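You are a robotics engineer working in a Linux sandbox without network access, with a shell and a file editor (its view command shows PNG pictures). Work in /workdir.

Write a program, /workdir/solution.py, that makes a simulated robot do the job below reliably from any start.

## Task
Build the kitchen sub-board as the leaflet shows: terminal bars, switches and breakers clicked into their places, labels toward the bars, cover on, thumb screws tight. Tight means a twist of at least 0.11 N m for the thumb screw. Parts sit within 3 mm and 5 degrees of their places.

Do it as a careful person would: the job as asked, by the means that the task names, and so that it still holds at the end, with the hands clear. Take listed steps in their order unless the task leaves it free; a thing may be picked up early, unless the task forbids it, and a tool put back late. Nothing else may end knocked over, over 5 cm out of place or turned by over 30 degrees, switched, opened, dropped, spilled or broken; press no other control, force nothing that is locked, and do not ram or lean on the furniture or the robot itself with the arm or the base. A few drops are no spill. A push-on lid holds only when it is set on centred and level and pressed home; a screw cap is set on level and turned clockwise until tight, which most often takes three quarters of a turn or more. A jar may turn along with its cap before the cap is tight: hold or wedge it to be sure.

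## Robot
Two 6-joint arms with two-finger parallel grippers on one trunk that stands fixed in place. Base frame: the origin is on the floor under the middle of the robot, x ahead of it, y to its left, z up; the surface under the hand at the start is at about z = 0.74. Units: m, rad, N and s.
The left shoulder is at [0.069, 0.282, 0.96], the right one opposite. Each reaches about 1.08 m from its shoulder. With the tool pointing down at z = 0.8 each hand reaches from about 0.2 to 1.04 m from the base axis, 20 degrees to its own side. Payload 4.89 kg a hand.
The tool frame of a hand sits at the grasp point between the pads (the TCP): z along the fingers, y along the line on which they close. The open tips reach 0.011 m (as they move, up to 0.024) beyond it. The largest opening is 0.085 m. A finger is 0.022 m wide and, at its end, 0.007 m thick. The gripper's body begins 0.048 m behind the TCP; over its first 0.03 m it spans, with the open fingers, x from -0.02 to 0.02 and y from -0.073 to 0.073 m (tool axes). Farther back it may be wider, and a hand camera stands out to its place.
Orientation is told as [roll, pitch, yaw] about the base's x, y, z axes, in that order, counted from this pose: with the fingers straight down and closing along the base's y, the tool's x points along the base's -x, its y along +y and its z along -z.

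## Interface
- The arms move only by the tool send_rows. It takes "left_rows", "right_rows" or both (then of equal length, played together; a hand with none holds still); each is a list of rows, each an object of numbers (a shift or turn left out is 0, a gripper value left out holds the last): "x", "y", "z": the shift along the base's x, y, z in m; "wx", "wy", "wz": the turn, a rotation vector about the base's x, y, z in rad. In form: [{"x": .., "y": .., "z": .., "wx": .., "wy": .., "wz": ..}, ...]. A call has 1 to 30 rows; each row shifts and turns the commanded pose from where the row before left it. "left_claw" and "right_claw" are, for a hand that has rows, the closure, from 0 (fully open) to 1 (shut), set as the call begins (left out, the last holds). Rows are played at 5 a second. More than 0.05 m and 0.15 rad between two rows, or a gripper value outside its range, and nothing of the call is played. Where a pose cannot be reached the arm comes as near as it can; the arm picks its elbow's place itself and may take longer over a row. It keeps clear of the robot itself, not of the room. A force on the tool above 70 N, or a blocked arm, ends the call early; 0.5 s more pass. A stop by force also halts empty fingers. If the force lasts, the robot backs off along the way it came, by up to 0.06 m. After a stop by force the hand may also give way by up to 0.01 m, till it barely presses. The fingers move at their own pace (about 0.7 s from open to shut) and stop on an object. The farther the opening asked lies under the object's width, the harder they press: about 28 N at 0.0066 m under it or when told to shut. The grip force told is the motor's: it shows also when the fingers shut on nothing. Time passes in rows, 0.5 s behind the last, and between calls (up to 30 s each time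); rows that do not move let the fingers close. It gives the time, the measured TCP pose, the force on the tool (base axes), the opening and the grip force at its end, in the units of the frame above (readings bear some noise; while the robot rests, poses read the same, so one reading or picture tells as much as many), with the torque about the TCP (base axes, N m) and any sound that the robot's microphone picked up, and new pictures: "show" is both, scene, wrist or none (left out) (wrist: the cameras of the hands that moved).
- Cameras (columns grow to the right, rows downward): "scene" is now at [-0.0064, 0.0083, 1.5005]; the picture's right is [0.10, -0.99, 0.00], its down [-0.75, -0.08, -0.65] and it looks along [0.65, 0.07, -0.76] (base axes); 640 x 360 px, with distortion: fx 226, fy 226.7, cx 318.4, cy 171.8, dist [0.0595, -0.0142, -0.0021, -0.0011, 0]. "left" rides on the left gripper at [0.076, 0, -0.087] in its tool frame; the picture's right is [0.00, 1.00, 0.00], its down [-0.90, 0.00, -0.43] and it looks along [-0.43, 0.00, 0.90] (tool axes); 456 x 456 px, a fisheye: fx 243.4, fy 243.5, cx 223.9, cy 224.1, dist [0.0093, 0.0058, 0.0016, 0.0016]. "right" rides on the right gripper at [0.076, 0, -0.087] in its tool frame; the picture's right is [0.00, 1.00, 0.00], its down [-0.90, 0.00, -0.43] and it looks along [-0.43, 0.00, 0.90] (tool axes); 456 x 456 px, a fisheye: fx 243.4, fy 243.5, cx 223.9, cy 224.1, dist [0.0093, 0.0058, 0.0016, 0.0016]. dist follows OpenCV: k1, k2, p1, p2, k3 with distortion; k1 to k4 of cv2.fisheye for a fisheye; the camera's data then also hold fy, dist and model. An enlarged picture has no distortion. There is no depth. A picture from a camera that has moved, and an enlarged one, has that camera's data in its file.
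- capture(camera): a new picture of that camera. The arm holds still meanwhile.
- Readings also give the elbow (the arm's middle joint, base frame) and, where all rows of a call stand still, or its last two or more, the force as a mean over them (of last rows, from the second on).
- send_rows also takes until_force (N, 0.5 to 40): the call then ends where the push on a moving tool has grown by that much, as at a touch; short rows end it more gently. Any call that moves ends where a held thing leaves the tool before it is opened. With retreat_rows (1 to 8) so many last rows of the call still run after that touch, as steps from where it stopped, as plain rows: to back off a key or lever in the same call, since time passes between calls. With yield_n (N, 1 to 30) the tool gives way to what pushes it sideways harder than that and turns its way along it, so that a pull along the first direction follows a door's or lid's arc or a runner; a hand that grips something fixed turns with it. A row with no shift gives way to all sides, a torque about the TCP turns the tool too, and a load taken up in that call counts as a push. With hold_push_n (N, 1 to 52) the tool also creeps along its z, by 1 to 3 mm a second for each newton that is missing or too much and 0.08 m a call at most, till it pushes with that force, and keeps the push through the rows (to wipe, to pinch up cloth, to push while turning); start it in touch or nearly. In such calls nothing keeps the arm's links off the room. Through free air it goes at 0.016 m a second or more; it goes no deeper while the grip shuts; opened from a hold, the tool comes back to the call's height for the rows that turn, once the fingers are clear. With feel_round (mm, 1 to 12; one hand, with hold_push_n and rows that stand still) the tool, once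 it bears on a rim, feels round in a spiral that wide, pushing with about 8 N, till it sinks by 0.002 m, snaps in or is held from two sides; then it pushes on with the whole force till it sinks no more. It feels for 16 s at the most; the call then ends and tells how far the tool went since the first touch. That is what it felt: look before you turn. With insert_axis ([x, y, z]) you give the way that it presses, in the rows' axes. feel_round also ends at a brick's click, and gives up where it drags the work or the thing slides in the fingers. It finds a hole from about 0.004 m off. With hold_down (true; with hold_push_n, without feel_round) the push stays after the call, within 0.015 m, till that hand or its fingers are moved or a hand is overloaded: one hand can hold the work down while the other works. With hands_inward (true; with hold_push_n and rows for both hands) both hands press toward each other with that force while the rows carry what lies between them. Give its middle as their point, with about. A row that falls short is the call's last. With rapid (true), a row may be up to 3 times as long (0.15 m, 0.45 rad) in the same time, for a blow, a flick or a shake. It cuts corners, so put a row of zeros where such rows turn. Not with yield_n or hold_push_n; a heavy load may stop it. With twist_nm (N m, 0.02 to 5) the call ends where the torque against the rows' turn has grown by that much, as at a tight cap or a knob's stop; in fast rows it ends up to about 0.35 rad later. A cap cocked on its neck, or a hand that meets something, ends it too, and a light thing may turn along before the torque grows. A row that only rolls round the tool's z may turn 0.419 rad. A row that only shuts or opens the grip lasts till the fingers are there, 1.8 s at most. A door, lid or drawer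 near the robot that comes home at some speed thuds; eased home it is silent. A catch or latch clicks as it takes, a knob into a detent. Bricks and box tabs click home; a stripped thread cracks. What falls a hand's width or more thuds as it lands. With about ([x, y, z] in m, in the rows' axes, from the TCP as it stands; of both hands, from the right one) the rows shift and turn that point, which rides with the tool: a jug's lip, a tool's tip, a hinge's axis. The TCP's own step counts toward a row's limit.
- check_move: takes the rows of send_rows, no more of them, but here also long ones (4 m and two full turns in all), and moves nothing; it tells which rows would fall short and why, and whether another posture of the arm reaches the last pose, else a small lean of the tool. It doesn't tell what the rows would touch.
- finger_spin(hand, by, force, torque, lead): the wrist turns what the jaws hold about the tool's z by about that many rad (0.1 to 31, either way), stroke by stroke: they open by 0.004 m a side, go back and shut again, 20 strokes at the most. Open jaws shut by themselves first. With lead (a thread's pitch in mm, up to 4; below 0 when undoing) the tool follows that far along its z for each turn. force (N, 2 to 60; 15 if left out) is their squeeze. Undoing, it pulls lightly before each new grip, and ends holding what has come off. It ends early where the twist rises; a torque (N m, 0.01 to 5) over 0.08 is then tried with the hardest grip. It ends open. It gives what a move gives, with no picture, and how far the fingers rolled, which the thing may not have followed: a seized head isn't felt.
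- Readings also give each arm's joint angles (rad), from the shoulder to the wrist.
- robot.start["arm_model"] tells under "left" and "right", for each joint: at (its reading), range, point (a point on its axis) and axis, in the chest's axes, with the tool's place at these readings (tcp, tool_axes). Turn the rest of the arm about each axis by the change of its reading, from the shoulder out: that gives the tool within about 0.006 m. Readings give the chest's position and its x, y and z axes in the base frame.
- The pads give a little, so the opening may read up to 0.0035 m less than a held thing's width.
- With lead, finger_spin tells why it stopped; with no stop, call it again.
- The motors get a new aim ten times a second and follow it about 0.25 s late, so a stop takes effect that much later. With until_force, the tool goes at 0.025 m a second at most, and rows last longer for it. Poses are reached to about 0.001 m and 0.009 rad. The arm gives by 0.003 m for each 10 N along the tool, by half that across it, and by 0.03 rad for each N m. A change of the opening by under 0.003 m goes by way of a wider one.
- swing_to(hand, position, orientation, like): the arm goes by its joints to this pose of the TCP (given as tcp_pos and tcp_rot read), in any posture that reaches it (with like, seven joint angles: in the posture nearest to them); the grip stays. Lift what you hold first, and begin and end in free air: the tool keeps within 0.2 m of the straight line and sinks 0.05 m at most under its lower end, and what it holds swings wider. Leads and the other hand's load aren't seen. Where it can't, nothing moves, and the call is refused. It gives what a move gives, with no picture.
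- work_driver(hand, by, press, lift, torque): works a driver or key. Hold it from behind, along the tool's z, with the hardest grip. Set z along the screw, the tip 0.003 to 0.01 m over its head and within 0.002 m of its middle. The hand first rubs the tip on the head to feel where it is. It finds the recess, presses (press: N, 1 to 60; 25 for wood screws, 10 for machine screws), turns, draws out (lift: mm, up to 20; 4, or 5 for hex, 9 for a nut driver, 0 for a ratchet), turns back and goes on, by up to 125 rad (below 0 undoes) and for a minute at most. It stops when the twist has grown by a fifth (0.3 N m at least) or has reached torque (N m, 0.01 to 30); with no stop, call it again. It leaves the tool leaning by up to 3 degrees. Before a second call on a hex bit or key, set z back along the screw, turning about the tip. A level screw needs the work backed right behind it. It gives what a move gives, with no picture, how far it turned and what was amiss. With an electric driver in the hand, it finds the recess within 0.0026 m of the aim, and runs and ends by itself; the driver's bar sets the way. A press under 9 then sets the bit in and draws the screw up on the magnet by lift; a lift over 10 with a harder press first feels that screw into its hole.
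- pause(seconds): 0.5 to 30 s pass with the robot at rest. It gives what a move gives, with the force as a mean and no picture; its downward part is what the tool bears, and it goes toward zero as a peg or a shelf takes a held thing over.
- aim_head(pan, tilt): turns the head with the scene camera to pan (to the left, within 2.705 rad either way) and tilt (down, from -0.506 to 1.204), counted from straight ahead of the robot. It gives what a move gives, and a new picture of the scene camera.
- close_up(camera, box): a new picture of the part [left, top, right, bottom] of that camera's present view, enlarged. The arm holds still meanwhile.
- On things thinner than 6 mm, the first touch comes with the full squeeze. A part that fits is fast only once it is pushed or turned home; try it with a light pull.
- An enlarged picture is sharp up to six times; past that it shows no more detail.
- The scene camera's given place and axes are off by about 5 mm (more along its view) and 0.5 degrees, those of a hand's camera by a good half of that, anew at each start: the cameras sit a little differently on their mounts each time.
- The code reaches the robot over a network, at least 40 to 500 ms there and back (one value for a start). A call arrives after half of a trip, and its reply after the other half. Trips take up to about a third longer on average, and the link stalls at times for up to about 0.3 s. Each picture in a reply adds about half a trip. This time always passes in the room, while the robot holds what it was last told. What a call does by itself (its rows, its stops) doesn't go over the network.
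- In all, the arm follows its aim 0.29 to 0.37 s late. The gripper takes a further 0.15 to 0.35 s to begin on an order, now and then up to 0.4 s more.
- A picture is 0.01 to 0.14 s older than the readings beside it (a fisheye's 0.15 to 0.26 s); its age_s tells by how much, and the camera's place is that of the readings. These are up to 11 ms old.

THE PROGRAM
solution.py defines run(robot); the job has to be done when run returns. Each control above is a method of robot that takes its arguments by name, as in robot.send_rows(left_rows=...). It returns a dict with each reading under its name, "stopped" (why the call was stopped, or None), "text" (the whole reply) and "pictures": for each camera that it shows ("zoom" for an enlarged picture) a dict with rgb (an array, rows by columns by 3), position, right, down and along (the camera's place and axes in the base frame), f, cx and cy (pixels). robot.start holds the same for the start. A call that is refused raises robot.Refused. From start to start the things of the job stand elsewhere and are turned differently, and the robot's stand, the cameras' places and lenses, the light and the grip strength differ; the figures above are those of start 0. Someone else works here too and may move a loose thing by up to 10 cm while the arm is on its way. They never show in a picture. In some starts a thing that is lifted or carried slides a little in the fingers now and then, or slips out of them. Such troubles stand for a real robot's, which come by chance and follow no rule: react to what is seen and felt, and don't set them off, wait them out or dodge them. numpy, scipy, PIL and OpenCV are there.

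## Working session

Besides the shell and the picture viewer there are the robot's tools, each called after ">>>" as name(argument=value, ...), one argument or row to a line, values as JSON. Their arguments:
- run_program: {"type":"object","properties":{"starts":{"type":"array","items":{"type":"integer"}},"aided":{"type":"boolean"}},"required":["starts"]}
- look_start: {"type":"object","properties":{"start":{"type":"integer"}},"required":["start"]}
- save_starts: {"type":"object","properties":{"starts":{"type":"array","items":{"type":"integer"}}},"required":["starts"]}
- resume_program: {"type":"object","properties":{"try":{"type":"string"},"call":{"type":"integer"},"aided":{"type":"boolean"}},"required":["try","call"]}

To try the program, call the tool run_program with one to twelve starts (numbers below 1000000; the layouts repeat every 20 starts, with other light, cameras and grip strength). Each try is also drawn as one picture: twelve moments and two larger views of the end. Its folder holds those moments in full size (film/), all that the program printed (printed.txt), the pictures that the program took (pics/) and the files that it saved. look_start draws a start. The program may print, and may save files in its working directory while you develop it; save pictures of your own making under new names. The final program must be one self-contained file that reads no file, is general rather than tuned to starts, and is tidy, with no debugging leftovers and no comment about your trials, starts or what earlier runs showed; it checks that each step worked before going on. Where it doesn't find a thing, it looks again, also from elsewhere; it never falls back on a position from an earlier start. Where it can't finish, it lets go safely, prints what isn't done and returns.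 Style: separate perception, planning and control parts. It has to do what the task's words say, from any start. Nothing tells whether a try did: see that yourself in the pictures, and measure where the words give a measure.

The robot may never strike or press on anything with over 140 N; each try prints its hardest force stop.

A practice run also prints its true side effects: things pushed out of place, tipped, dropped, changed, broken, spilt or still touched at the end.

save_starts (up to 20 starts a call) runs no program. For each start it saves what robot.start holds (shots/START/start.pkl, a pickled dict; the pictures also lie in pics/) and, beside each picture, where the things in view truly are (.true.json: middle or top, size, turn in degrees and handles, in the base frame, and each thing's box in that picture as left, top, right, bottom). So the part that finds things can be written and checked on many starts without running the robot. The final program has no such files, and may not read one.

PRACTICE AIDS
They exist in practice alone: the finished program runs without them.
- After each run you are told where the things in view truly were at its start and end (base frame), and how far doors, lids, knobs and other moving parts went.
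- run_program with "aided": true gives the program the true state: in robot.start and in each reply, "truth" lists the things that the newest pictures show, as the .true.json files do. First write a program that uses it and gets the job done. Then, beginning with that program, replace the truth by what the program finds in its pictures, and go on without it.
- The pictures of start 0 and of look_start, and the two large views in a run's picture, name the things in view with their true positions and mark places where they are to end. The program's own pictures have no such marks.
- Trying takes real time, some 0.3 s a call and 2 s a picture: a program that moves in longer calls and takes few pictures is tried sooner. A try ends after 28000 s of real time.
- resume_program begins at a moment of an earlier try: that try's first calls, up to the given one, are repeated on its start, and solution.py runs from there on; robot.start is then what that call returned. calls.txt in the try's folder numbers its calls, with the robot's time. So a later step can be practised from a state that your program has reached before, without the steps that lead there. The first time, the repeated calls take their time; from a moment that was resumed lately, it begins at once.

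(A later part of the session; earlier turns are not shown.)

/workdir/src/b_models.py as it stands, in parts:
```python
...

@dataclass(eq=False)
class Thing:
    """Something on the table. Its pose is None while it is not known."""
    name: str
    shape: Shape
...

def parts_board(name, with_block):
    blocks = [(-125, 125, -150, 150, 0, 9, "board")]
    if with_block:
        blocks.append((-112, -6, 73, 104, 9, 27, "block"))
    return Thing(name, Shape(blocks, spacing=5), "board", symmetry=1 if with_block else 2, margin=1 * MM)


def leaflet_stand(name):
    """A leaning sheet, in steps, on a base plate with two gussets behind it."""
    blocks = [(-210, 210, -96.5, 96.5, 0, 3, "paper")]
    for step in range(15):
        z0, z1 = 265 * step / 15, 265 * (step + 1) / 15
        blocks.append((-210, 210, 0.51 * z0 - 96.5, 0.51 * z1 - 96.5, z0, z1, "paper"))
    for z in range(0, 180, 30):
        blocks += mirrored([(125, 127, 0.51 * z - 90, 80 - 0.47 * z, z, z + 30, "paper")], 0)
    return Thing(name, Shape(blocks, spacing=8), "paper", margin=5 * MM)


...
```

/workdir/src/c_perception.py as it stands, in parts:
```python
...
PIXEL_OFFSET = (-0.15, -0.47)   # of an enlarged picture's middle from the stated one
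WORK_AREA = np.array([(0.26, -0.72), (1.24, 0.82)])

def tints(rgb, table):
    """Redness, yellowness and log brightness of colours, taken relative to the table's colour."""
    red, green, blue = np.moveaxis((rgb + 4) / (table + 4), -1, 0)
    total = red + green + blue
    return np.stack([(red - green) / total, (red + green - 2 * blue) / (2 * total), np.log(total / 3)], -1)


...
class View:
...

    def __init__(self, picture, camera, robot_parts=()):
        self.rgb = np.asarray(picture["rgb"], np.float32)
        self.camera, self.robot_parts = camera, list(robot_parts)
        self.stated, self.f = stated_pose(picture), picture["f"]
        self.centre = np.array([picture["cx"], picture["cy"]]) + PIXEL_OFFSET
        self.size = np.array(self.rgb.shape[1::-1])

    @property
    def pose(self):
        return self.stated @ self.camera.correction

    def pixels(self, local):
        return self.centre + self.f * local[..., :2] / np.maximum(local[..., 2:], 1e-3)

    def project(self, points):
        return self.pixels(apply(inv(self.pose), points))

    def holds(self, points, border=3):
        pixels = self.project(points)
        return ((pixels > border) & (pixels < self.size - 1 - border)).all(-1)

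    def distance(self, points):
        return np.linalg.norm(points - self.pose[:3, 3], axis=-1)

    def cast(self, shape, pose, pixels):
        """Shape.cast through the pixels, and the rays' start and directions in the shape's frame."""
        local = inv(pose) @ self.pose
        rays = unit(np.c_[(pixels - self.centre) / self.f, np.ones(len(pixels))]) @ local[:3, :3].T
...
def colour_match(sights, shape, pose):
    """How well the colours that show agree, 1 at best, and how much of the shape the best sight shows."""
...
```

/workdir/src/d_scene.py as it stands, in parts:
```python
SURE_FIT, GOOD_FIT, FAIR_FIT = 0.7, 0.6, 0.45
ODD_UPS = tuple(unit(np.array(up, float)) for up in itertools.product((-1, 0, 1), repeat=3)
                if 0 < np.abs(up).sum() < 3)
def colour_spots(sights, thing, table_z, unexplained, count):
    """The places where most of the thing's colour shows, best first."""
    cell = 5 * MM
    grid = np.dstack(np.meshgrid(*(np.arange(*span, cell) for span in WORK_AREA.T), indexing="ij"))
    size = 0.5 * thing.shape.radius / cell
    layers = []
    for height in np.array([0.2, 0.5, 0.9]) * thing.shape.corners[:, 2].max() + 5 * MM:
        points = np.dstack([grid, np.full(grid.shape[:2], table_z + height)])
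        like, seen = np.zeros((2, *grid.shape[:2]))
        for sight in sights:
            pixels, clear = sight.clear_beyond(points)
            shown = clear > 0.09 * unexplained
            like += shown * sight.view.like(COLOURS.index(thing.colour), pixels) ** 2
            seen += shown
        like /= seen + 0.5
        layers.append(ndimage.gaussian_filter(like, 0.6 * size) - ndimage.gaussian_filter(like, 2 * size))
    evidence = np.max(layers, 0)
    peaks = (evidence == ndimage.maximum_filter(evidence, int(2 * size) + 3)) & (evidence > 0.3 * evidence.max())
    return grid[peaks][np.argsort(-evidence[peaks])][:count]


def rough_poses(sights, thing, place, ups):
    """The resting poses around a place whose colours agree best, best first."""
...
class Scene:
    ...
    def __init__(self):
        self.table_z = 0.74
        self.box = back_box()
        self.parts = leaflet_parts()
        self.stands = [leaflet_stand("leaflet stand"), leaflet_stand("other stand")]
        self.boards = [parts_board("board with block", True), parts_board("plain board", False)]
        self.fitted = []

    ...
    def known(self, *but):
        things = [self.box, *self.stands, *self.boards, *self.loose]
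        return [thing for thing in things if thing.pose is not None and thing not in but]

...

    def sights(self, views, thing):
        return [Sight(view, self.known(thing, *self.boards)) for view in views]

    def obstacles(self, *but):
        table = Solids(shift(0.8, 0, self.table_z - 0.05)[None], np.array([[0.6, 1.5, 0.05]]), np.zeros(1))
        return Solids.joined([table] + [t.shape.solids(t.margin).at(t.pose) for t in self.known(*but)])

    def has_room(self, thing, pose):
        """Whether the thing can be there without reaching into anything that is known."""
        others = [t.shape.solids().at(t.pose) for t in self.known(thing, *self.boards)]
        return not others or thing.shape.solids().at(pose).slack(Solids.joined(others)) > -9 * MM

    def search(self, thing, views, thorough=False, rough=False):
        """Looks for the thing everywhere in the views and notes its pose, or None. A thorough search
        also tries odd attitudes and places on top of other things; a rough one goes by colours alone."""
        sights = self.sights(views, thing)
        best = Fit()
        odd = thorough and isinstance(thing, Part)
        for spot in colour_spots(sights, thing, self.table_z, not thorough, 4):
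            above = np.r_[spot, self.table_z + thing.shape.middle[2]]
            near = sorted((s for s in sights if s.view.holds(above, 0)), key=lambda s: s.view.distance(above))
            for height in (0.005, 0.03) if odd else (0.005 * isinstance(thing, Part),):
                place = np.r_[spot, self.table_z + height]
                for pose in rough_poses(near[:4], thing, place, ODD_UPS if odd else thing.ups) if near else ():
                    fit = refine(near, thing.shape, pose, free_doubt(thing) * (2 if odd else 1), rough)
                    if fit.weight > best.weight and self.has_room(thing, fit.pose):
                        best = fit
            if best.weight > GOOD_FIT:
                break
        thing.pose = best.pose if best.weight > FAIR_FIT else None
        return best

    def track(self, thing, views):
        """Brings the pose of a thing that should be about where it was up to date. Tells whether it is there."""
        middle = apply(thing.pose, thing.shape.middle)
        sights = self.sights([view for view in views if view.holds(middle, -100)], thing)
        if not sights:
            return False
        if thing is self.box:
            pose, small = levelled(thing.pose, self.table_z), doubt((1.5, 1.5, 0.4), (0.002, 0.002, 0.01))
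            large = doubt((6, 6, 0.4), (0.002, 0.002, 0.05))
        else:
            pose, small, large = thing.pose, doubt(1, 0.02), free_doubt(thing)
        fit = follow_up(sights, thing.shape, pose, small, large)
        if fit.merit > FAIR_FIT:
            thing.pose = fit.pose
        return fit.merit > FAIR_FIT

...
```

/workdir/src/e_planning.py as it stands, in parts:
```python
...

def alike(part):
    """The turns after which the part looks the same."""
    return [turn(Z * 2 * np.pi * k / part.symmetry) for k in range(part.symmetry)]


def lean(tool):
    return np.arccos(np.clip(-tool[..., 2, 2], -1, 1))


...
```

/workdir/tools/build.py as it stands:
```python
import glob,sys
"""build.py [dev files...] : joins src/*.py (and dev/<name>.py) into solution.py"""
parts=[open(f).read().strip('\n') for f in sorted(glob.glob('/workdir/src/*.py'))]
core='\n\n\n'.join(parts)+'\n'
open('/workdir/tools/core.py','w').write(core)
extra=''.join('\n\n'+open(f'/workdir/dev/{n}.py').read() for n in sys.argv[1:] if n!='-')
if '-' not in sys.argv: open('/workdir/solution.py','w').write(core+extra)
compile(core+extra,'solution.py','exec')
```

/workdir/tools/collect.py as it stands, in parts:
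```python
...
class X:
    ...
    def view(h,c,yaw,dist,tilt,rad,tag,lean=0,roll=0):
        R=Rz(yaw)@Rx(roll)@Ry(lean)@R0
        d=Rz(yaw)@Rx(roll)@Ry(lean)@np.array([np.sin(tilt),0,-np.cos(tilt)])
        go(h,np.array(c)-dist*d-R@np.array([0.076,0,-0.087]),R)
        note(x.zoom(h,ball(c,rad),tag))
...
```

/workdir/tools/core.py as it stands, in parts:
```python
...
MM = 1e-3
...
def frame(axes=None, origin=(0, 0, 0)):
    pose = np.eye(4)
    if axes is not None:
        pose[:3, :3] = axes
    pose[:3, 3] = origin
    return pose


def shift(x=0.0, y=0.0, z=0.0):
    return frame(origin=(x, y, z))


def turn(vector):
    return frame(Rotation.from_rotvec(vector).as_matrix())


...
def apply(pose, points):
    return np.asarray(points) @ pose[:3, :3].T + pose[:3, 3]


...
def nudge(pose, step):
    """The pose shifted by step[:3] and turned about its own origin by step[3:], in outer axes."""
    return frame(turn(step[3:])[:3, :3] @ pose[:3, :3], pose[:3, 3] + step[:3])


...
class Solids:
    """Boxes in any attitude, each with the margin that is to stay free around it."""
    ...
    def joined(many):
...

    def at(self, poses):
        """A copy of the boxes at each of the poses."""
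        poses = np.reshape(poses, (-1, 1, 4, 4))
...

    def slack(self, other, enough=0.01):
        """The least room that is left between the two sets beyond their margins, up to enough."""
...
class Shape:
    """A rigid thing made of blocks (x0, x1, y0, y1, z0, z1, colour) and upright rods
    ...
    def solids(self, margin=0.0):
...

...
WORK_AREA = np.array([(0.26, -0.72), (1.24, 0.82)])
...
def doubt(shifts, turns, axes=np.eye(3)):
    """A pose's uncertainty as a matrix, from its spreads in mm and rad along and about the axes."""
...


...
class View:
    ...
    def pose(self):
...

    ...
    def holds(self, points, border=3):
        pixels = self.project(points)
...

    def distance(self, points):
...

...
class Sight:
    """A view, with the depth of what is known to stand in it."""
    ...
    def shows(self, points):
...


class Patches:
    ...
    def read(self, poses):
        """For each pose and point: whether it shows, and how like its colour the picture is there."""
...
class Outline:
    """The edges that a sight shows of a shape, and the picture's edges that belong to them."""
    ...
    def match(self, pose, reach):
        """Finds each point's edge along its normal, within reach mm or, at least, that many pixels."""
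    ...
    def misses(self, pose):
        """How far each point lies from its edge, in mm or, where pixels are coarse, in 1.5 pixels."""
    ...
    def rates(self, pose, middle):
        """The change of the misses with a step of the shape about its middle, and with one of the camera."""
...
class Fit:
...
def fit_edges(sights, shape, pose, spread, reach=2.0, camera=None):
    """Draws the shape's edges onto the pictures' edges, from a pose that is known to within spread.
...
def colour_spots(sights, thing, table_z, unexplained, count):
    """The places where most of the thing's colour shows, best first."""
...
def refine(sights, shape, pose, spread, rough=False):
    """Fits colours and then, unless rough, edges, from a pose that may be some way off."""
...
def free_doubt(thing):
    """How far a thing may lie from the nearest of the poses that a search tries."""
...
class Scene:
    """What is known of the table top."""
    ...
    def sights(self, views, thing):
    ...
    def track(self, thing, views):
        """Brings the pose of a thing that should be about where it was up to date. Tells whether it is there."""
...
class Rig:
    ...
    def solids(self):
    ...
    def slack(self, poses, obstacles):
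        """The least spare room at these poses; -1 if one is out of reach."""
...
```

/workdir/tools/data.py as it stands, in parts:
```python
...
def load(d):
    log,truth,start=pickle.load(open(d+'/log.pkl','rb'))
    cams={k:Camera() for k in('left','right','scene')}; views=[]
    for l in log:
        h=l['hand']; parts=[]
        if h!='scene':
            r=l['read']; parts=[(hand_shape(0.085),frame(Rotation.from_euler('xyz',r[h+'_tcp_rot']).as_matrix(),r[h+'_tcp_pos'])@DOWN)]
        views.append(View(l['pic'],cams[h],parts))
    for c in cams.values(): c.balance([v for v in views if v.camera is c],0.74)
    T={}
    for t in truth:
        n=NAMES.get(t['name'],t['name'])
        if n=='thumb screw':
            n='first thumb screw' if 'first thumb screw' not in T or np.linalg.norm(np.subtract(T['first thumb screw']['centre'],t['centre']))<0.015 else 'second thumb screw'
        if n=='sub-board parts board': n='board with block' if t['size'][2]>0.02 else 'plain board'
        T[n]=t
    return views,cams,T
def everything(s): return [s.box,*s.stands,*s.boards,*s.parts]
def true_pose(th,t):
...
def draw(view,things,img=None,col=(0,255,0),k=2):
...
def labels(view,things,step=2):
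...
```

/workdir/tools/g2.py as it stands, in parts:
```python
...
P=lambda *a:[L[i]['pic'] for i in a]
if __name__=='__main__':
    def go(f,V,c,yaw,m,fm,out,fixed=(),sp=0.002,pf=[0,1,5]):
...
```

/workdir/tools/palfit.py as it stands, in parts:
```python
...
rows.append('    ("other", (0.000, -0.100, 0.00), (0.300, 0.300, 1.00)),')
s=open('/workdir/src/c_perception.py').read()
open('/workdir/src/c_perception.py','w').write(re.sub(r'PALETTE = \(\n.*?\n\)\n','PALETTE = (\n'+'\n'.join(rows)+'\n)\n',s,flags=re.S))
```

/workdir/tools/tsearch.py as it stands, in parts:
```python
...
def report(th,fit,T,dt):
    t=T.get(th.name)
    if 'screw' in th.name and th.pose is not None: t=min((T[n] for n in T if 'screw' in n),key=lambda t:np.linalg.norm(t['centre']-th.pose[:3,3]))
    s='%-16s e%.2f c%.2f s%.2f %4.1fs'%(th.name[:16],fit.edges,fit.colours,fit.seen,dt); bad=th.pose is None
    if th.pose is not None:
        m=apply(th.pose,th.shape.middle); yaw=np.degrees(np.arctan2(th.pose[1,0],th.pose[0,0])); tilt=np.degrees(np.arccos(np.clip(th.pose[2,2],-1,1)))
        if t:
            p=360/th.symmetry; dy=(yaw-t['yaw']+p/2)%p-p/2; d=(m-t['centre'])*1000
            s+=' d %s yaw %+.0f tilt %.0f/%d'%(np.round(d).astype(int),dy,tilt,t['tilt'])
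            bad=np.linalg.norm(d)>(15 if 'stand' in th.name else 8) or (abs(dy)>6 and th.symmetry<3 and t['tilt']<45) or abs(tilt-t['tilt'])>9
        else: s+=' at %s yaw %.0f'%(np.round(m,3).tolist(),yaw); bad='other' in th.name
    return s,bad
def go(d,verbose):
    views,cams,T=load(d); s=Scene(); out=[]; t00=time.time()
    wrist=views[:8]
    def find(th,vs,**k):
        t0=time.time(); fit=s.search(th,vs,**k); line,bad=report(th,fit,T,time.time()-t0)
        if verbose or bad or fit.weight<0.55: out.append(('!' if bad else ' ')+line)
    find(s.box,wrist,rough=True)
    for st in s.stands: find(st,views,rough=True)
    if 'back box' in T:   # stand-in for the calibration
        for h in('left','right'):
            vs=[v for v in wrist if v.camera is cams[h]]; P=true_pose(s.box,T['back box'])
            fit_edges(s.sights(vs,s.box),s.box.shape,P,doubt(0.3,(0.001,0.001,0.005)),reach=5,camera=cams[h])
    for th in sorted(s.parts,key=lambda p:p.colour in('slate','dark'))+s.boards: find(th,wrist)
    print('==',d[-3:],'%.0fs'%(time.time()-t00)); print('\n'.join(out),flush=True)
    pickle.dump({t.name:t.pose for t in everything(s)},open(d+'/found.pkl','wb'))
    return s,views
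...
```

```bash
cd /workdir/tools && export OMP_NUM_THREADS=1 OPENBLAS_NUM_THREADS=1 && cat > truecal.py <<'EOF'
from data import *
def truecal(d):
    views,cams,T=load(d); s=Scene()
    for th in everything(s): th.pose=true_pose(th,T[th.name]) if th.name in T else None
    good=[th for th in [s.box,*s.parts] if th.pose is not None and T[th.name]['tilt']==0]
    out={}
    for h in('left','right'):
        cam=cams[h]; vs=[v for v in views if v.camera is cam]; tot=np.zeros(6); prior=np.diag([(3*MM)**-2]*3+[0.006**-2]*3)
        SS=[(sg,th) for th in good for sg in s.sights(vs,th) if sg.view.holds(apply(th.pose,th.shape.middle),-30)]
        for width in(7,5,3.5,2.5,1.5,1,1):
            os=[(Outline(sg,th.shape,th.pose),th) for sg,th in SS]
            for o,th in os: o.match(th.pose,width)
            tr=np.concatenate([o.trust*o.plain for o,th in os])
            for _ in range(4):
                m=np.concatenate([o.misses(th.pose) for o,th in os]); r=np.concatenate([o.rates(th.pose,th.pose[:3,3]) for o,th in os])[:,6:]
                w=r.T*(tr/(1+(m/(0.3*width))**2)**2/0.36); st=-np.linalg.solve(w@r+prior,w@m+prior@tot); tot+=st; cam.correction=cam.correction@nudge(frame(),st)
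        out[h]=cam.correction; print(d[-3:],h,tot*1000,'%.2f'%(np.abs(m[tr>0.5])<0.5).mean(),end=' | ')
    print(); pickle.dump(out,open(d+'/cal.pkl','wb'))
for a in sys.argv[1:]: truecal(glob.glob('/workdir/runs/0*_start'+a)[0])
EOF
(python truecal.py $(seq 100 109) > s1.txt & python truecal.py $(seq 110 119) > s2.txt; wait); cat s1.txt s2.txt
```

```text
100 left [-0.07 -1.14  0.37 -0.87 -0.96 -2.7 ] 0.65 | 100 right [-1.48 -0.9  -7.37  2.91 -3.72  0.3 ] 0.77 | 
101 left [-0.53  4.39  1.75 10.41 -2.61  1.07] 0.60 | 101 right [-1.86  0.33 -0.88 -6.07 -5.21  0.51] 0.77 | 
102 left [-4.51 -0.62 -2.93 -1.27  2.68  3.9 ] 0.66 | 102 right [ 3.83 -0.25  2.16  0.28 -3.71  1.29] 0.68 | 
103 left [ -2.02  -1.79   3.79 -13.02   2.7    0.87] 0.72 | 103 right [-1.06  0.51  1.28  2.4  -0.39 -0.66] 0.75 | 
104 left [ 0.4   1.98  1.75  0.76 -6.44 -0.5 ] 0.68 | 104 right [ 3.86  1.48  5.24 -0.44  0.56  2.8 ] 0.76 | 
105 left [-2.02  0.98  2.16  6.99  7.09  2.31] 0.77 | 105 right [-1.    3.36  2.2   5.72 -2.23 -0.67] 0.75 | 
106 left [-0.12  1.38  1.4   2.32  0.48 -1.97] 0.74 | 106 right [ 0.39  0.33 -5.31  2.71 -0.04  5.39] 0.79 | 
107 left [-0.03 -3.49  3.64 -9.04  5.56 -1.17] 0.77 | 107 right [ 2.41 -2.35  0.91  5.55 -3.16 -4.48] 0.75 | 
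108 left [ 0.94  0.82  1.3  -4.37  3.22  2.49] 0.76 | 108 right [ 0.95 -2.1  -4.83  1.92 -9.62  7.96] 0.75 | 
109 left [-1.53 -0.02 -4.88  2.19  4.45  2.34] 0.72 | 109 right [-0.1   0.47  2.61 -6.05  3.73  4.96] 0.73 | 
110 left [0.54 2.05 2.42 1.74 3.68 3.32] 0.73 | 110 right [ 1.07  0.72 -2.55  1.01 -4.21 -7.3 ] 0.82 | 
111 left [-0.99 -0.98 -1.38  0.29 -2.74  0.66] 0.75 | 111 right [0.9  0.94 4.87 2.07 2.16 0.14] 0.77 | 
112 left [-1.04 -2.06  4.45  0.93 -3.48 -0.77] 0.74 | 112 right [ 2.18 -2.24 -1.04  6.99 -2.23  3.22] 0.71 | 
113 left [-1.86 -0.75  5.38 -1.28  3.26 -4.81] 0.69 | 113 right [-0.61  0.26 -5.04  4.41  0.65 -2.19] 0.73 | 
114 left [-0.12 -1.46  4.48  1.46 -1.06 -0.16] 0.73 | 114 right [ 3.41 -2.32 -2.53  2.39 -7.26 -2.9 ] 0.77 | 
115 left [ 0.5  -0.3  -3.5  -2.17 -2.86  3.06] 0.66 | 115 right [ 3.57  3.75 -1.82 -1.52 -4.46  2.46] 0.76 | 
116 left [-0.1  -0.69  6.32 -0.04 -0.93  1.34] 0.64 | 116 right [ 1.61  2.36 -3.66 -3.46 -0.69  6.26] 0.77 | 
117 left [ 0.38 -3.12 -2.89  0.16 -1.06 -0.13] 0.74 | 117 right [-1.85  1.63  0.23 -2.83 -1.04 -2.43] 0.75 | 
118 left [ 0.36 -0.46  5.25  0.71  3.92  2.66] 0.75 | 118 right [  0.33   2.72  -5.     4.47 -12.07  -0.59] 0.79 | 
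119 left [-1.77 -1.48 -5.78 -3.43  7.23  2.26] 0.73 | 119 right [-0.03  4.11 -2.69  3.62 -6.8  -3.61] 0.79 | 
```

```bash
cd /workdir/tools && export OMP_NUM_THREADS=1 OPENBLAS_NUM_THREADS=1 && python - <<'EOF'
s=open('data.py').read()
s=s.replace("    T={}\n","    import os\n    if os.path.exists(d+'/cal.pkl'):\n        for h,c in pickle.load(open(d+'/cal.pkl','rb')).items(): cams[h].correction=c\n    T={}\n")
open('data.py','w').write(s)
s=open('tsearch.py').read()
a=s.index("    if 'back box' in T:"); b=s.index("    for th in sorted(s.parts")
s=s[:a]+"    s.track(s.box,wrist)\n"+s[b:]
s=s.replace("or abs(tilt-t['tilt'])>9","or abs(tilt-t['tilt'])>15")
open('tsearch.py','w').write(s)
EOF
cat > an1.py <<'EOF'
from data import *
rows={}
for a in sys.argv[1:]:
    d=glob.glob('/workdir/runs/0*_start'+a)[0]
    views,cams,T=load(d); s=Scene(); wrist=views[:8]
    s.box.pose=true_pose(s.box,T['back box'])
    line_=a
    for th in sorted(s.parts,key=lambda p:p.colour in('slate','dark')):
        t=T[th.name]; sg=s.sights(wrist,th)
        sp=colour_spots(sg,th,0.74,True,12); dd=np.linalg.norm(sp-t['centre'][:2],axis=1); k=dd.argmin()
        P=true_pose(th,t); near=[x for x in sg if x.view.holds(np.array(t['centre']),0)]
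        f=refine(near,th.shape,P,free_doubt(th)) if t['tilt']<20 else Fit(P)
        if t['tilt']<20: th.pose=f.pose
        line_+=' %s:%d/%d %2.0f,%2.0f'%(th.name[:2],k,dd[k]*1000,f.edges*100,f.colours*100)
    print(line_,flush=True)
EOF
(python an1.py $(seq 100 109) > s1.txt & python an1.py $(seq 110 119) > s2.txt; wait); cat s1.txt s2.txt
```

```text
100 bl:1/18 63,64 gr:0/16 63,74 ma:0/4 86,72 ho:0/6 81,75 ov:0/9 74,67 so:0/4 85,65 li:0/10 76,70 co:1/79 78,80 tr:0/28  0, 0 fi:1/1 74,56 se:0/1 82,65
101 bl:1/12 61,53 gr:0/8 56,64 ma:0/4 85,71 ho:0/9 85,76 ov:0/10 78,65 so:1/5 90,74 li:0/9 83,71 co:3/69 89,81 tr:0/18  0, 0 fi:4/4 73,33 se:0/1 70,54
102 bl:1/15 62,61 gr:2/12 68,56 ma:0/5 81,69 ho:0/4 73,75 ov:0/10 69,62 so:0/4 84,72 li:0/8 74,69 co:1/65 60,74 tr:0/18  0, 0 fi:1/2 79,53 se:0/2 77,65
103 bl:1/12 66,57 gr:0/15 58,63 ma:0/13 76,66 ho:0/9 78,73 ov:0/9 82,74 so:2/11 75,60 li:0/10 80,63 co:2/77 85,69 tr:0/22 77,66 fi:1/2 73,56 se:0/3 78,63
104 bl:1/15 56,64 gr:0/18 62,68 ma:0/3 84,73 ho:0/4 82,74 ov:0/12 76,68 so:1/2 81,63 li:0/7 74,68 co:3/59 77,81 tr:0/11 87,70 fi:0/7  0, 0 se:1/2 75,47
105 bl:2/17 66,58 gr:0/6 63,58 ma:0/12 75,60 ho:0/4 82,74 ov:0/1 79,70 so:2/8 77,68 li:0/4 84,68 co:3/55 84,76 tr:0/8 73,66 fi:1/2 75,72 se:0/1 81,65
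106 bl:0/11 60,59 gr:0/20 56,73 ma:0/5 87,68 ho:0/7 84,74 ov:0/11 82,67 so:0/8 86,67 li:0/3 83,69 co:2/83 80,75 tr:0/6 76,66 fi:1/1 76,69 se:0/4 80,66
107 bl:3/12 82,60 gr:1/17 69,59 ma:0/24  0, 0 ho:0/4 80,75 ov:0/10 76,70 so:2/5 80,71 li:0/4 76,61 co:3/76 77,67 tr:0/2 74,69 fi:1/0 74,64 se:0/1 75,75
108 bl:1/22 71,62 gr:1/26 81,55 ma:0/5 79,67 ho:0/4 81,79 ov:0/12 80,65 so:0/4 86,72 li:0/8 74,65 co:3/83 87,74 tr:3/20  0, 0 fi:0/3 64,77 se:0/2 76,64
109 bl:2/13 73,58 gr:0/13 63,64 ma:0/3 74,68 ho:0/7 84,76 ov:0/11 77,72 so:2/7 79,67 li:0/6 86,71 co:2/77 88,82 tr:0/5 82,71 fi:1/3 78,67 se:0/1 80,58
110 bl:0/10 71,58 gr:0/13 65,65 ma:0/11 84,69 ho:0/6 86,80 ov:0/8 87,75 so:2/6 84,67 li:0/3 83,71 co:5/77 91,69 tr:0/7 86,70 fi:0/3 80,62 se:1/3 81,47
111 bl:0/16 53,50 gr:1/17 57,65 ma:0/13 78,67 ho:0/4 81,71 ov:0/5 75,71 so:2/5 72,63 li:0/4 76,65 co:5/86 90,62 tr:0/13 77,70 fi:1/2 77,68 se:0/2 62,72
112 bl:1/17 69,59 gr:0/14 53,69 ma:0/3 79,71 ho:0/9 75,70 ov:0/13 75,67 so:0/4 84,68 li:0/12 76,62 co:2/74 87,74 tr:0/31  0, 0 fi:1/1 66,54 se:0/2 80,64
113 bl:0/951 59,43 gr:0/15 72,66 ma:0/6 81,69 ho:0/5 82,75 ov:0/10 75,68 so:0/2 85,66 li:0/9 76,70 co:5/73 87,80 tr:0/11 71,62 fi:1/1 74,50 se:0/2 82,78
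114 bl:1/19 71,54 gr:0/13 78,64 ma:0/3 83,67 ho:0/5 82,78 ov:0/4 78,65 so:0/3 90,73 li:0/1 79,66 co:2/77 93,77 tr:0/7 76,72 fi:1/1 76,49 se:0/2 73,53
115 bl:2/15 60,58 gr:0/17 55,67 ma:0/5 82,71 ho:0/7 85,76 ov:0/10 74,64 so:0/4 89,68 li:0/7 76,69 co:1/72 80,77 tr:0/9 80,70 fi:0/3 76,55 se:0/4 72,47
116 bl:1/14 65,51 gr:0/13 56,62 ma:0/3 86,66 ho:0/4 83,77 ov:0/9 74,67 so:2/5 91,67 li:0/7 77,70 co:7/77 81,61 tr:0/8 78,70 fi:0/0 77,69 se:0/3 77,80
117 bl:2/16 72,56 gr:0/13 64,63 ma:0/8 79,69 ho:0/5 86,80 ov:0/8 79,73 so:2/6 85,73 li:0/9 84,69 co:3/73 81,77 tr:1/14 75,65 fi:0/2 70,69 se:0/0 65,71
118 bl:4/7 73,56 gr:0/12 71,66 ma:0/10 77,65 ho:0/5 84,78 ov:0/1 83,74 so:2/8 84,63 li:0/7 80,68 co:3/84 90,56 tr:0/19 90,63 fi:0/1 86,60 se:0/5 66,72
119 bl:2/23 64,54 gr:0/9 56,71 ma:0/6 91,73 ho:0/5 79,68 ov:0/9 77,65 so:0/6 83,64 li:0/5 77,59 co:4/76 91,80 tr:0/11 84,69 fi:0/2 78,52 se:0/3 72,56
```

```bash
cd /workdir/tools && export OMP_NUM_THREADS=1 OPENBLAS_NUM_THREADS=1 && cat > an2.py <<'EOF'
from data import *
out=[]
for a in sys.argv[1:]:
    d=glob.glob('/workdir/runs/0*_start'+a)[0]
    views,cams,T=load(d); s=Scene(); F=pickle.load(open(d+'/found.pkl','rb'))
    for t in s.stands: t.pose=F[t.name]
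    ims=[draw(views[i],s.stands,k=1) for i in(5,3,8,9)]
    out.append(np.hstack([cv2.resize(i,(int(i.shape[1]*300/i.shape[0]),300),interpolation=cv2.INTER_AREA) for i in ims]))
cv2.imwrite('/workdir/view/a.png',np.vstack(out)[...,::-1])
EOF
python an2.py 100 101 107
```

```text
(no output)
```

View /workdir/view/a.png

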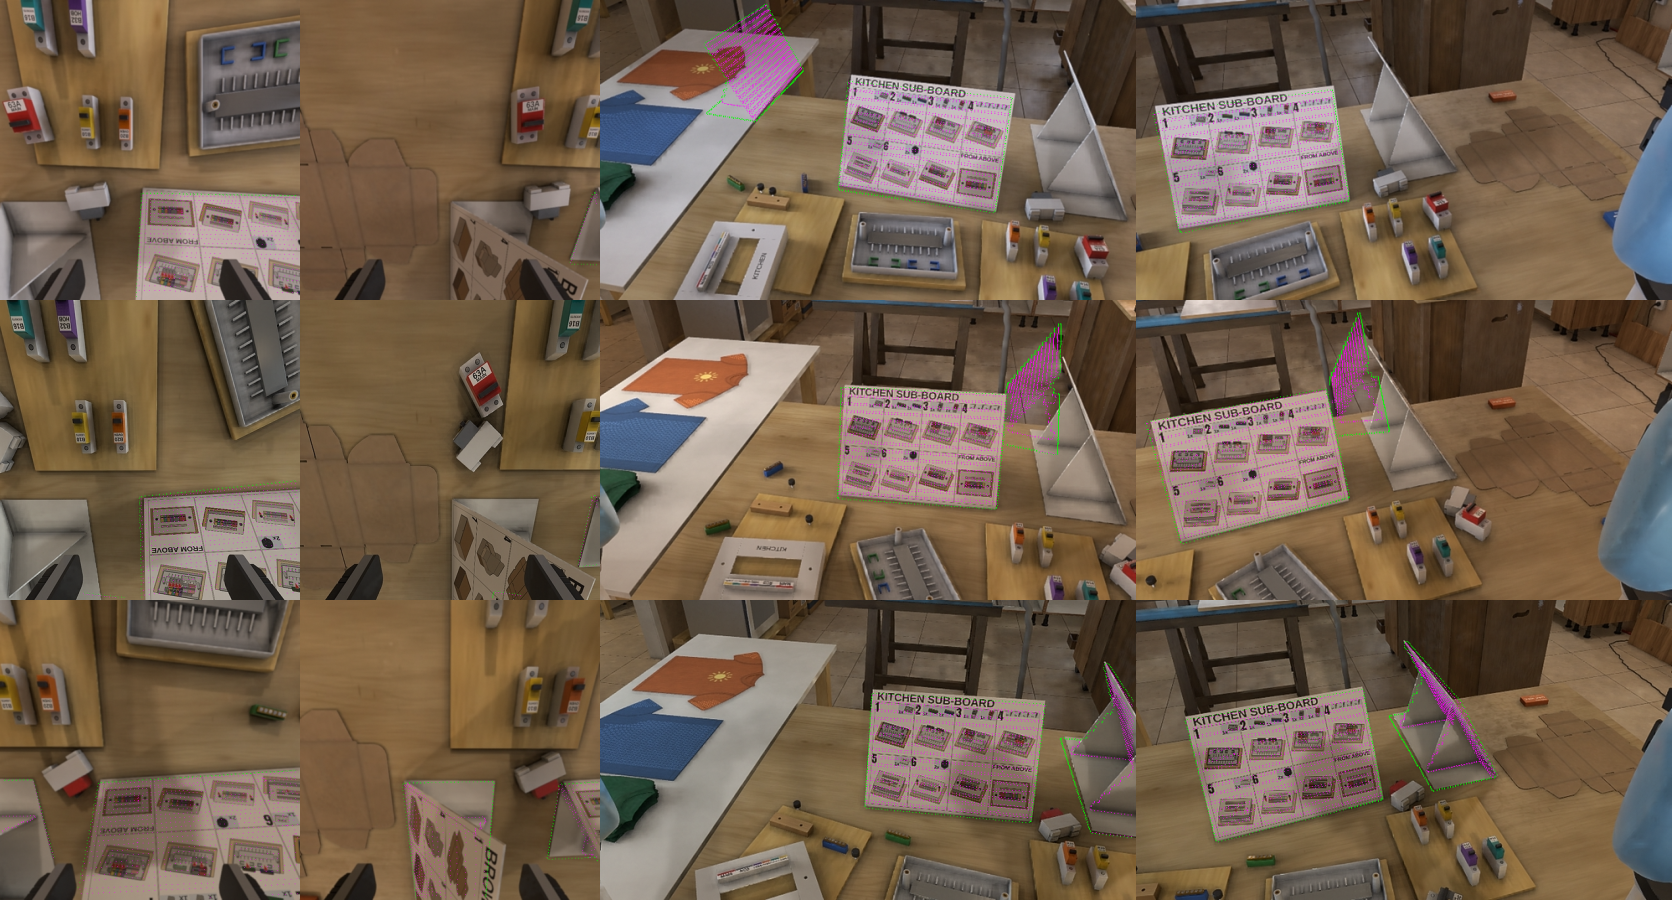

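```bash
cd /workdir && python - <<'EOF'
p='src/b_models.py'; s=open(p).read()
a=s.index('def parts_board('); b=s.index('def leaflet_stand(')
s=s[:a]+'''def parts_board(name):
    return Thing(name, Shape([(-125, 125, -150, 150, 0, 9, "board")], spacing=5), "board", symmetry=2, margin=1 * MM)


def screw_block():
    """The wooden block on one of the parts boards, in that board's frame."""
    return Thing("block", Shape([(-112, -6, 73, 104, 9, 27, "block")]), "block", margin=1 * MM)


'''+s[b:]
s=s.replace('''

@dataclass(eq=False)
class Part(Thing):''','''
    @property
    def spins(self):
        """The turns after which it looks the same."""
        return [turn(Z * 2 * np.pi * k / self.symmetry) for k in range(self.symmetry)]

    @property
    def middle(self):
        return apply(self.pose, self.shape.middle)


@dataclass(eq=False)
class Part(Thing):''')
open(p,'w').write(s)

p='src/e_planning.py'; s=open(p).read()
a=s.index('def alike(part):'); b=s.index('def lean(tool):'); s=s[:a]+s[b:]
s=s.replace('alike(part)','part.spins'); open(p,'w').write(s)
p='src/g_job.py'; s=open(p).read(); s=s.replace('alike(part)','part.spins'); open(p,'w').write(s)

p='src/c_perception.py'; s=open(p).read()
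s=s.replace("WORK_AREA = np.array([(0.26, -0.72), (1.24, 0.82)])","WORK_AREA = np.array([(0.26, -0.72), (1.2, 0.82)])")
open(p,'w').write(s)

p='src/d_scene.py'; s=open(p).read()
s=s.replace('''    size = 0.5 * thing.shape.radius / cell
''','''    size = thing.shape.radius / cell
''')
s=s.replace('''        layers.append(ndimage.gaussian_filter(like, 0.6 * size) - ndimage.gaussian_filter(like, 2 * size))
    evidence = np.max(layers, 0)
    peaks = (evidence == ndimage.maximum_filter(evidence, int(2 * size) + 3)) & (evidence > 0.3 * evidence.max())
    return grid[peaks][np.argsort(-evidence[peaks])][:count]''','''        here, around = (ndimage.gaussian_filter(like, width * size, mode="constant") for width in (0.45, 1.4))
        layers.append(here ** 2 / (here + 4 * around + 1e-6))
    evidence = np.max(layers, 0)
    peaks = (evidence == ndimage.maximum_filter(evidence, int(size) + 3)) & (evidence > 0.1 * evidence.max())
    return grid[peaks][np.argsort(-evidence[peaks])][:count]''')
s=s.replace('''        self.boards = [parts_board("board with block", True), parts_board("plain board", False)]
''','''        self.boards = [parts_board("first board"), parts_board("second board")]
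        self.block = screw_block()
''')
s=s.replace("things = [self.box, *self.stands, *self.boards, *self.loose]","things = [self.box, *self.stands, *self.boards, self.block, *self.loose]")
open(p,'w').write(s)
p='tools/data.py'; s=open(p).read()
s=s.replace("n='board with block' if t['size'][2]>0.02 else 'plain board'","n='first board' if t['size'][2]>0.02 else 'second board'; t=dict(t,centre=[*t['centre'][:2],0.7445])")
s=s.replace("*s.boards,*s.parts]","*s.boards,s.block,*s.parts]")
s=s.replace("    return views,cams,T\n","    if 'first board' in T:\n        t=T['first board']; T['block']=dict(t,centre=apply(shift(*t['centre'][:2],0.74)@turn(Z*np.radians(t['yaw'])),screw_block().shape.middle))\n    return views,cams,T\n")
open(p,'w').write(s)
EOF
python tools/build.py - && cd tools && export OMP_NUM_THREADS=1 OPENBLAS_NUM_THREADS=1 && cat > pal0.py <<'EOF'
from data import *
S={}
for a in sys.argv[2:]:
    d=glob.glob('/workdir/runs/0*_start'+a)[0]
    views,cams,T=load(d); s=Scene()
    for th in everything(s): th.pose=true_pose(th,T[th.name]) if th.name in T else None
    if 'second board' in T:   # the other stand keeps its offset to the cardboard
        st=s.stands[1]; best=None
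        for x,y in itertools.product((1.05,1.1,1.15),np.arange(-0.52,-0.28,0.025)):
            P=shift(x,y,0.74); c=colour_match(s.sights(views[8:],st),st.shape,P)[0]
            if best is None or c>best[0]: best=c,P
        f=refine(s.sights(views,st),st.shape,best[1],free_doubt(st),True); st.pose=f.pose; T[st.name]=dict(tilt=0)
        print(a,st.pose[:3,3],'%.0f'%np.degrees(np.arctan2(st.pose[1,0],st.pose[0,0])),'%.2f'%f.colours,flush=True); pickle.dump(st.pose,open(d+'/stand.pkl','wb'))
    for v in views:
        things=[(th.shape,th.pose,T[th.name]['tilt']==0 and (v.camera is not cams['scene'] or 'stand' in th.name)) for th in everything(s) if th.pose is not None]
        L=labels(v,things); t=tints(cv2.pyrDown(v.rgb),v.camera.table)
        g=np.dstack(np.meshgrid(*(np.arange(0,n,2) for n in v.size))); r=np.dstack([(g-v.centre)/v.f,np.ones(g.shape[:2])])@v.pose[:3,:3].T
        P=v.pose[:3,3]+r*((0.74-v.pose[2,3])/r[...,2])[...,None]; yb=T['back box']['centre'][1]
        L[(L=='table')&~((P[...,0]>0.3)&(P[...,0]<0.8)&(abs(P[...,1]-yb)<0.5))]='x'
        for c in set(L.ravel())-{'x'}:
            m=L==c; e=ndimage.binary_erosion(m,iterations=3 if c in('table','board','paper') else 1)
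            x=t[e if e.sum()>3 or c not in('dark','brass','steel') else m]
            if len(x): S.setdefault(c,[]).append(x[np.random.permutation(len(x))[:60]])
pickle.dump(S,open(sys.argv[1],'wb'))
EOF
(python pal0.py samples0.pkl $(seq 100 109) > s1.txt 2>&1 & python pal0.py samples1.pkl $(seq 110 119) > s2.txt 2>&1; wait); paste s1.txt s2.txt; sed -i 's/paper=2/paper=3/; s/brass=1/brass=2/; s/block=1/block=2/' palfit.py; python palfit.py samples0.pkl samples1.pkl | grep -E 'paper|dark|brass|steel|block|Err'
```

```text
100 [ 1.1  -0.36  0.74] 2 0.52	110 [ 1.15 -0.45  0.74] 1 0.64
101 [ 1.1  -0.35  0.74] 1 0.58	111 [ 1.05 -0.45  0.74] 1 0.67
102 [ 1.16 -0.3   0.74] 1 0.58	112 [ 1.15 -0.26  0.74] -1 0.53
103 [ 1.1  -0.45  0.74] -0 0.71	113 [ 1.15 -0.34  0.74] -0 0.60
104 [ 1.05 -0.35  0.74] 1 0.52	114 [ 1.16 -0.32  0.74] 1 0.57
105 [ 1.1  -0.4   0.74] 1 0.64	115 [ 1.15 -0.36  0.74] -1 0.67
106 [ 1.1  -0.36  0.74] 0 0.51	116 [ 1.04 -0.36  0.74] 0 0.51
107 [ 1.05 -0.46  0.74] 1 0.66	117 [ 1.1  -0.4   0.74] 1 0.55
108 [ 1.05 -0.3   0.74] -0 0.60	118 [ 1.05 -0.45  0.74] 2 0.64
109 [ 1.1  -0.4   0.74] 1 0.66	119 [ 1.17 -0.26  0.74] -1 0.59
block 4795 [0.82 0.18] [[0.01, 0.02, 0.16], [0.03, 0.07, -0.41]] [[0.008, 0.014, 0.13], [0.011, 0.021, 0.21]]
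brass 3447 [0.41 0.59] [[-0.02, 0.0, -0.51], [-0.01, -0.04, -0.14]] [[0.04, 0.112, 0.213], [0.014, 0.046, 0.203]]
dark 6476 [0.35 0.65] [[-0.02, -0.08, -0.92], [-0.04, -0.14, -0.77]] [[0.021, 0.042, 0.218], [0.011, 0.02, 0.182]]
paper 10796 [0.48 0.38 0.14] [[-0.04, -0.13, 0.5], [-0.03, -0.1, 0.26], [-0.01, -0.06, -0.03]] [[0.008, 0.013, 0.147], [0.009, 0.017, 0.176], [0.019, 0.035, 0.227]]
steel 5856 [0.46 0.54] [[-0.05, -0.15, 0.05], [-0.03, -0.1, -0.09]] [[0.009, 0.018, 0.165], [0.012, 0.029, 0.184]]
```

```bash
cd /workdir && python - <<'EOF'
p='src/d_scene.py'; s=open(p).read()
a=s.index('    def sights(self, views, thing):'); b=s.index('    def obstacles(')
s=s[:a]+'''    def sights(self, views, thing):
        return [Sight(view, self.known(thing, *self.boards, self.block)) for view in views]

'''+s[b:]
a=s.index('    def has_room('); b=s.index('    def track(')
s=s[:a]+'''    def has_room(self, thing, pose):
        """Whether the thing can be there: on the table, and not inside anything that is known."""
        middle = apply(pose, thing.shape.middle)
        if (middle[:2] != np.clip(middle[:2], *WORK_AREA)).any() or middle[2] < self.table_z:
            return False
        twins = [other for other in self.known(thing) if other.colour == thing.colour]
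        if any(np.linalg.norm(twin.middle - middle) < 0.7 * thing.shape.radius for twin in twins):
            return False
        others = [t.shape.solids().at(t.pose) for t in self.known(thing, *self.boards)]
        return not others or thing.shape.solids().at(pose).slack(Solids.joined(others)) > -9.5 * MM

    def best_fit_at(self, thing, sights, spot, thorough, rough):
        """The best fit of the thing around a spot on the table."""
        above = np.r_[spot, self.table_z + thing.shape.middle[2]]
        near = [sight for sight in sights if sight.view.holds(above, -0.5 * thing.shape.radius / MM)]
        near.sort(key=lambda sight: sight.view.distance(above) / sight.view.f)
        odd, best = thorough and isinstance(thing, Part), Fit()
        for height in (0.005, 0.03) if odd else (0.005 * isinstance(thing, Part),):
            place = np.r_[spot, self.table_z + height]
            for pose in rough_poses(near[:4], thing, place, ODD_UPS if odd else thing.ups) if near else ():
                fit = refine(near, thing.shape, pose, free_doubt(thing) * (2 if odd else 1), rough)
                if fit.weight > best.weight and self.has_room(thing, fit.pose):
                    best = fit
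        return best

    def candidates(self, thing, views, thorough=False, rough=False):
        """Fair fits of the thing where its colour shows, the likeliest place first. A thorough search
        also tries odd attitudes and places on top of other things; a rough one goes by colours alone."""
        sights = self.sights(views, thing)
        for spot in colour_spots(sights, thing, self.table_z, not thorough, 5):
            fit = self.best_fit_at(thing, sights, spot, thorough, rough)
            if fit.weight > FAIR_FIT:
                yield fit

    def search(self, thing, views, rough=False):
        """Notes the pose of the best candidate, or None."""
        best = Fit()
        for fit in self.candidates(thing, views, rough=rough):
            best = max(best, fit, key=lambda fit: fit.weight)
            if best.weight > SURE_FIT:
                break
        thing.pose = best.pose
        return best

    def search_block(self, views):
        """Notes on which corner of which board the block sits, if that shows."""
        sights = self.sights(views, self.block)
        fits = [fit_edges(sights, self.block.shape, board.pose @ spin, doubt(1, 0.005))
                for board in self.boards if board.pose is not None for spin in board.spins]
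        best = max(fits, key=lambda fit: fit.weight, default=Fit())
        self.block.pose = best.pose if best.weight > 0.35 else None
        return best

'''+s[b:]
s=s.replace("        middle = apply(thing.pose, thing.shape.middle)\n        sights = self.sights([view for view in views if view.holds(middle, -100)], thing)","        sights = self.sights([view for view in views if view.holds(thing.middle, -100)], thing)")
open(p,'w').write(s)
EOF
cat > tools/tsearch.py <<'EOF'
from data import *
def report(th,fit,T,dt):
    t=T.get(th.name); pose=fit.pose
    for k in('screw','board'):
        if th.name.endswith(k) and pose is not None: t=min((T[n] for n in T if n.endswith(k)),key=lambda t:np.linalg.norm(t['centre']-pose[:3,3]))
    s='%-12s e%.2f c%.2f s%.1f %2.0fs'%(th.name[:12],fit.edges,fit.colours,fit.seen,dt); bad=pose is None
    if pose is not None:
        m=apply(pose,th.shape.middle); yaw=np.degrees(np.arctan2(pose[1,0],pose[0,0])); tilt=np.degrees(np.arccos(np.clip(pose[2,2],-1,1)))
        if t:
            p=360/th.symmetry; dy=(yaw-t['yaw']+p/2)%p-p/2; d=(m-t['centre'])*1000
            s+=' d %s yaw %+.0f tilt %.0f/%d'%(np.round(d).astype(int),dy,tilt,t['tilt'])
            bad=np.linalg.norm(d)>(20 if 'stand' in th.name else 6) or (abs(dy)>6 and th.symmetry<3 and t['tilt']<45) or abs(tilt-t['tilt'])>15
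        else: s+=' at %s yaw %.0f'%(np.round(m,3).tolist(),yaw)
    return s,bad
def go(d,verbose):
    views,cams,T=load(d); s=Scene(); out=[]; t00=time.time()
    P=pickle.load(open(d+'/stand.pkl','rb')); T['other stand']=dict(centre=apply(P,s.stands[1].shape.middle),yaw=0,tilt=0)
    wrist=views[:8]
    def show(th,fit,t0):
        line,bad=report(th,fit,T,time.time()-t0)
        if verbose or bad or fit.weight<0.53: out.append(('!' if bad else ' ')+line)
        return bad
    def find(th,vs,**k):
        t0=time.time(); show(th,s.search(th,vs,**k),t0)
    find(s.box,wrist,rough=True)
    for st in s.stands: find(st,views,rough=True)
    s.track(s.box,wrist)
    for th in sorted(s.parts,key=lambda p:p.colour in('slate','dark')):
        t0=time.time()
        for fit in s.candidates(th,wrist):
            if not show(th,fit,t0) or ('screw' not in th.name and np.linalg.norm(apply(fit.pose,th.shape.middle)-T[th.name]['centre'])<0.02): th.pose=fit.pose; break
        else: out.append('!! '+th.name)
    for th in s.boards: find(th,wrist)
    t0=time.time(); show(s.block,s.search_block(wrist),t0)
    print('==',d[-3:],'%.0fs'%(time.time()-t00),*out,sep='\n   ' if out else ' ',flush=True)
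    pickle.dump({t.name:t.pose for t in everything(s)},open(d+'/found.pkl','wb'))
    return s,views
if __name__=='__main__':
    for a in sys.argv[2:]:
        s,views=go(glob.glob('/workdir/runs/0*_start'+a)[0],sys.argv[1]=='v')
    if sys.argv[1]=='v':
        ims=[draw(v,everything(s),k=1) for v in views]
        r1=np.hstack([ims[i] for i in(1,7,0,6)]); r2=np.hstack([ims[i] for i in(3,5,2,4)])
        cv2.imwrite('/workdir/view/a.png',np.vstack([r1,r2])[...,::-1])
EOF
python tools/build.py - && cd tools && export OMP_NUM_THREADS=1 OPENBLAS_NUM_THREADS=1 && (nohup python tsearch.py q $(seq 100 109) > s1.txt 2>&1 &  nohup python tsearch.py q $(seq 110 119) > s2.txt 2>&1 & ) ; sleep 5; echo started
```

```text
started
```

```bash
cd /workdir && grep -n -i -A3 "spin" runs/008_start11/printed.txt | cut -c1-420 | head -40; grep -n spin runs/008_start11/calls.txt | cut -c1-200; cat tools/s1.txt tools/s2.txt
```

```text
(no output)
```

```bash
cd /workdir && grep -l -i "spin" runs/*/calls.txt runs/*/printed.txt; for d in runs/005_start11 runs/007_start11 runs/008_start11; do echo $d; grep -i "spin" $d/calls.txt | cut -c1-200 | head -4; grep -i -E "roll|spin" $d/printed.txt | cut -c1-500 | head -6; done
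```

```text
runs/005_start11/calls.txt
runs/005_start11/printed.txt
runs/005_start11
121 215.3 s finger_spin
123 267.9 s finger_spin
125 321.4 s finger_spin
 spin t 215.3 [0.5661, -0.126, 0.8477] [-0.012, -0.005, -2.576] F [0.4, -0.8, 0.0] [0.0, 0.0, 0.03] open 0.0282 0.1 | ['fingers rolled: 12.008', 'strokes: 5']
 spin t 267.9 [0.5659, -0.1258, 0.8467] [-0.007, 0.0, -2.002] F [-0.7, -0.3, -0.9] [-0.01, 0.01, 0.01] open 0.0282 0.2 | ['fingers rolled: 12.008', 'strokes: 5']
 spin t 321.4 [0.5656, -0.1258, 0.846] [-0.005, 0.005, -1.436] F [0.0, 0.6, 1.1] [-0.01, 0.02, -0.03] open 0.0282 0.0 | ['fingers rolled: 12.008', 'strokes: 5']
runs/007_start11
runs/008_start11
```

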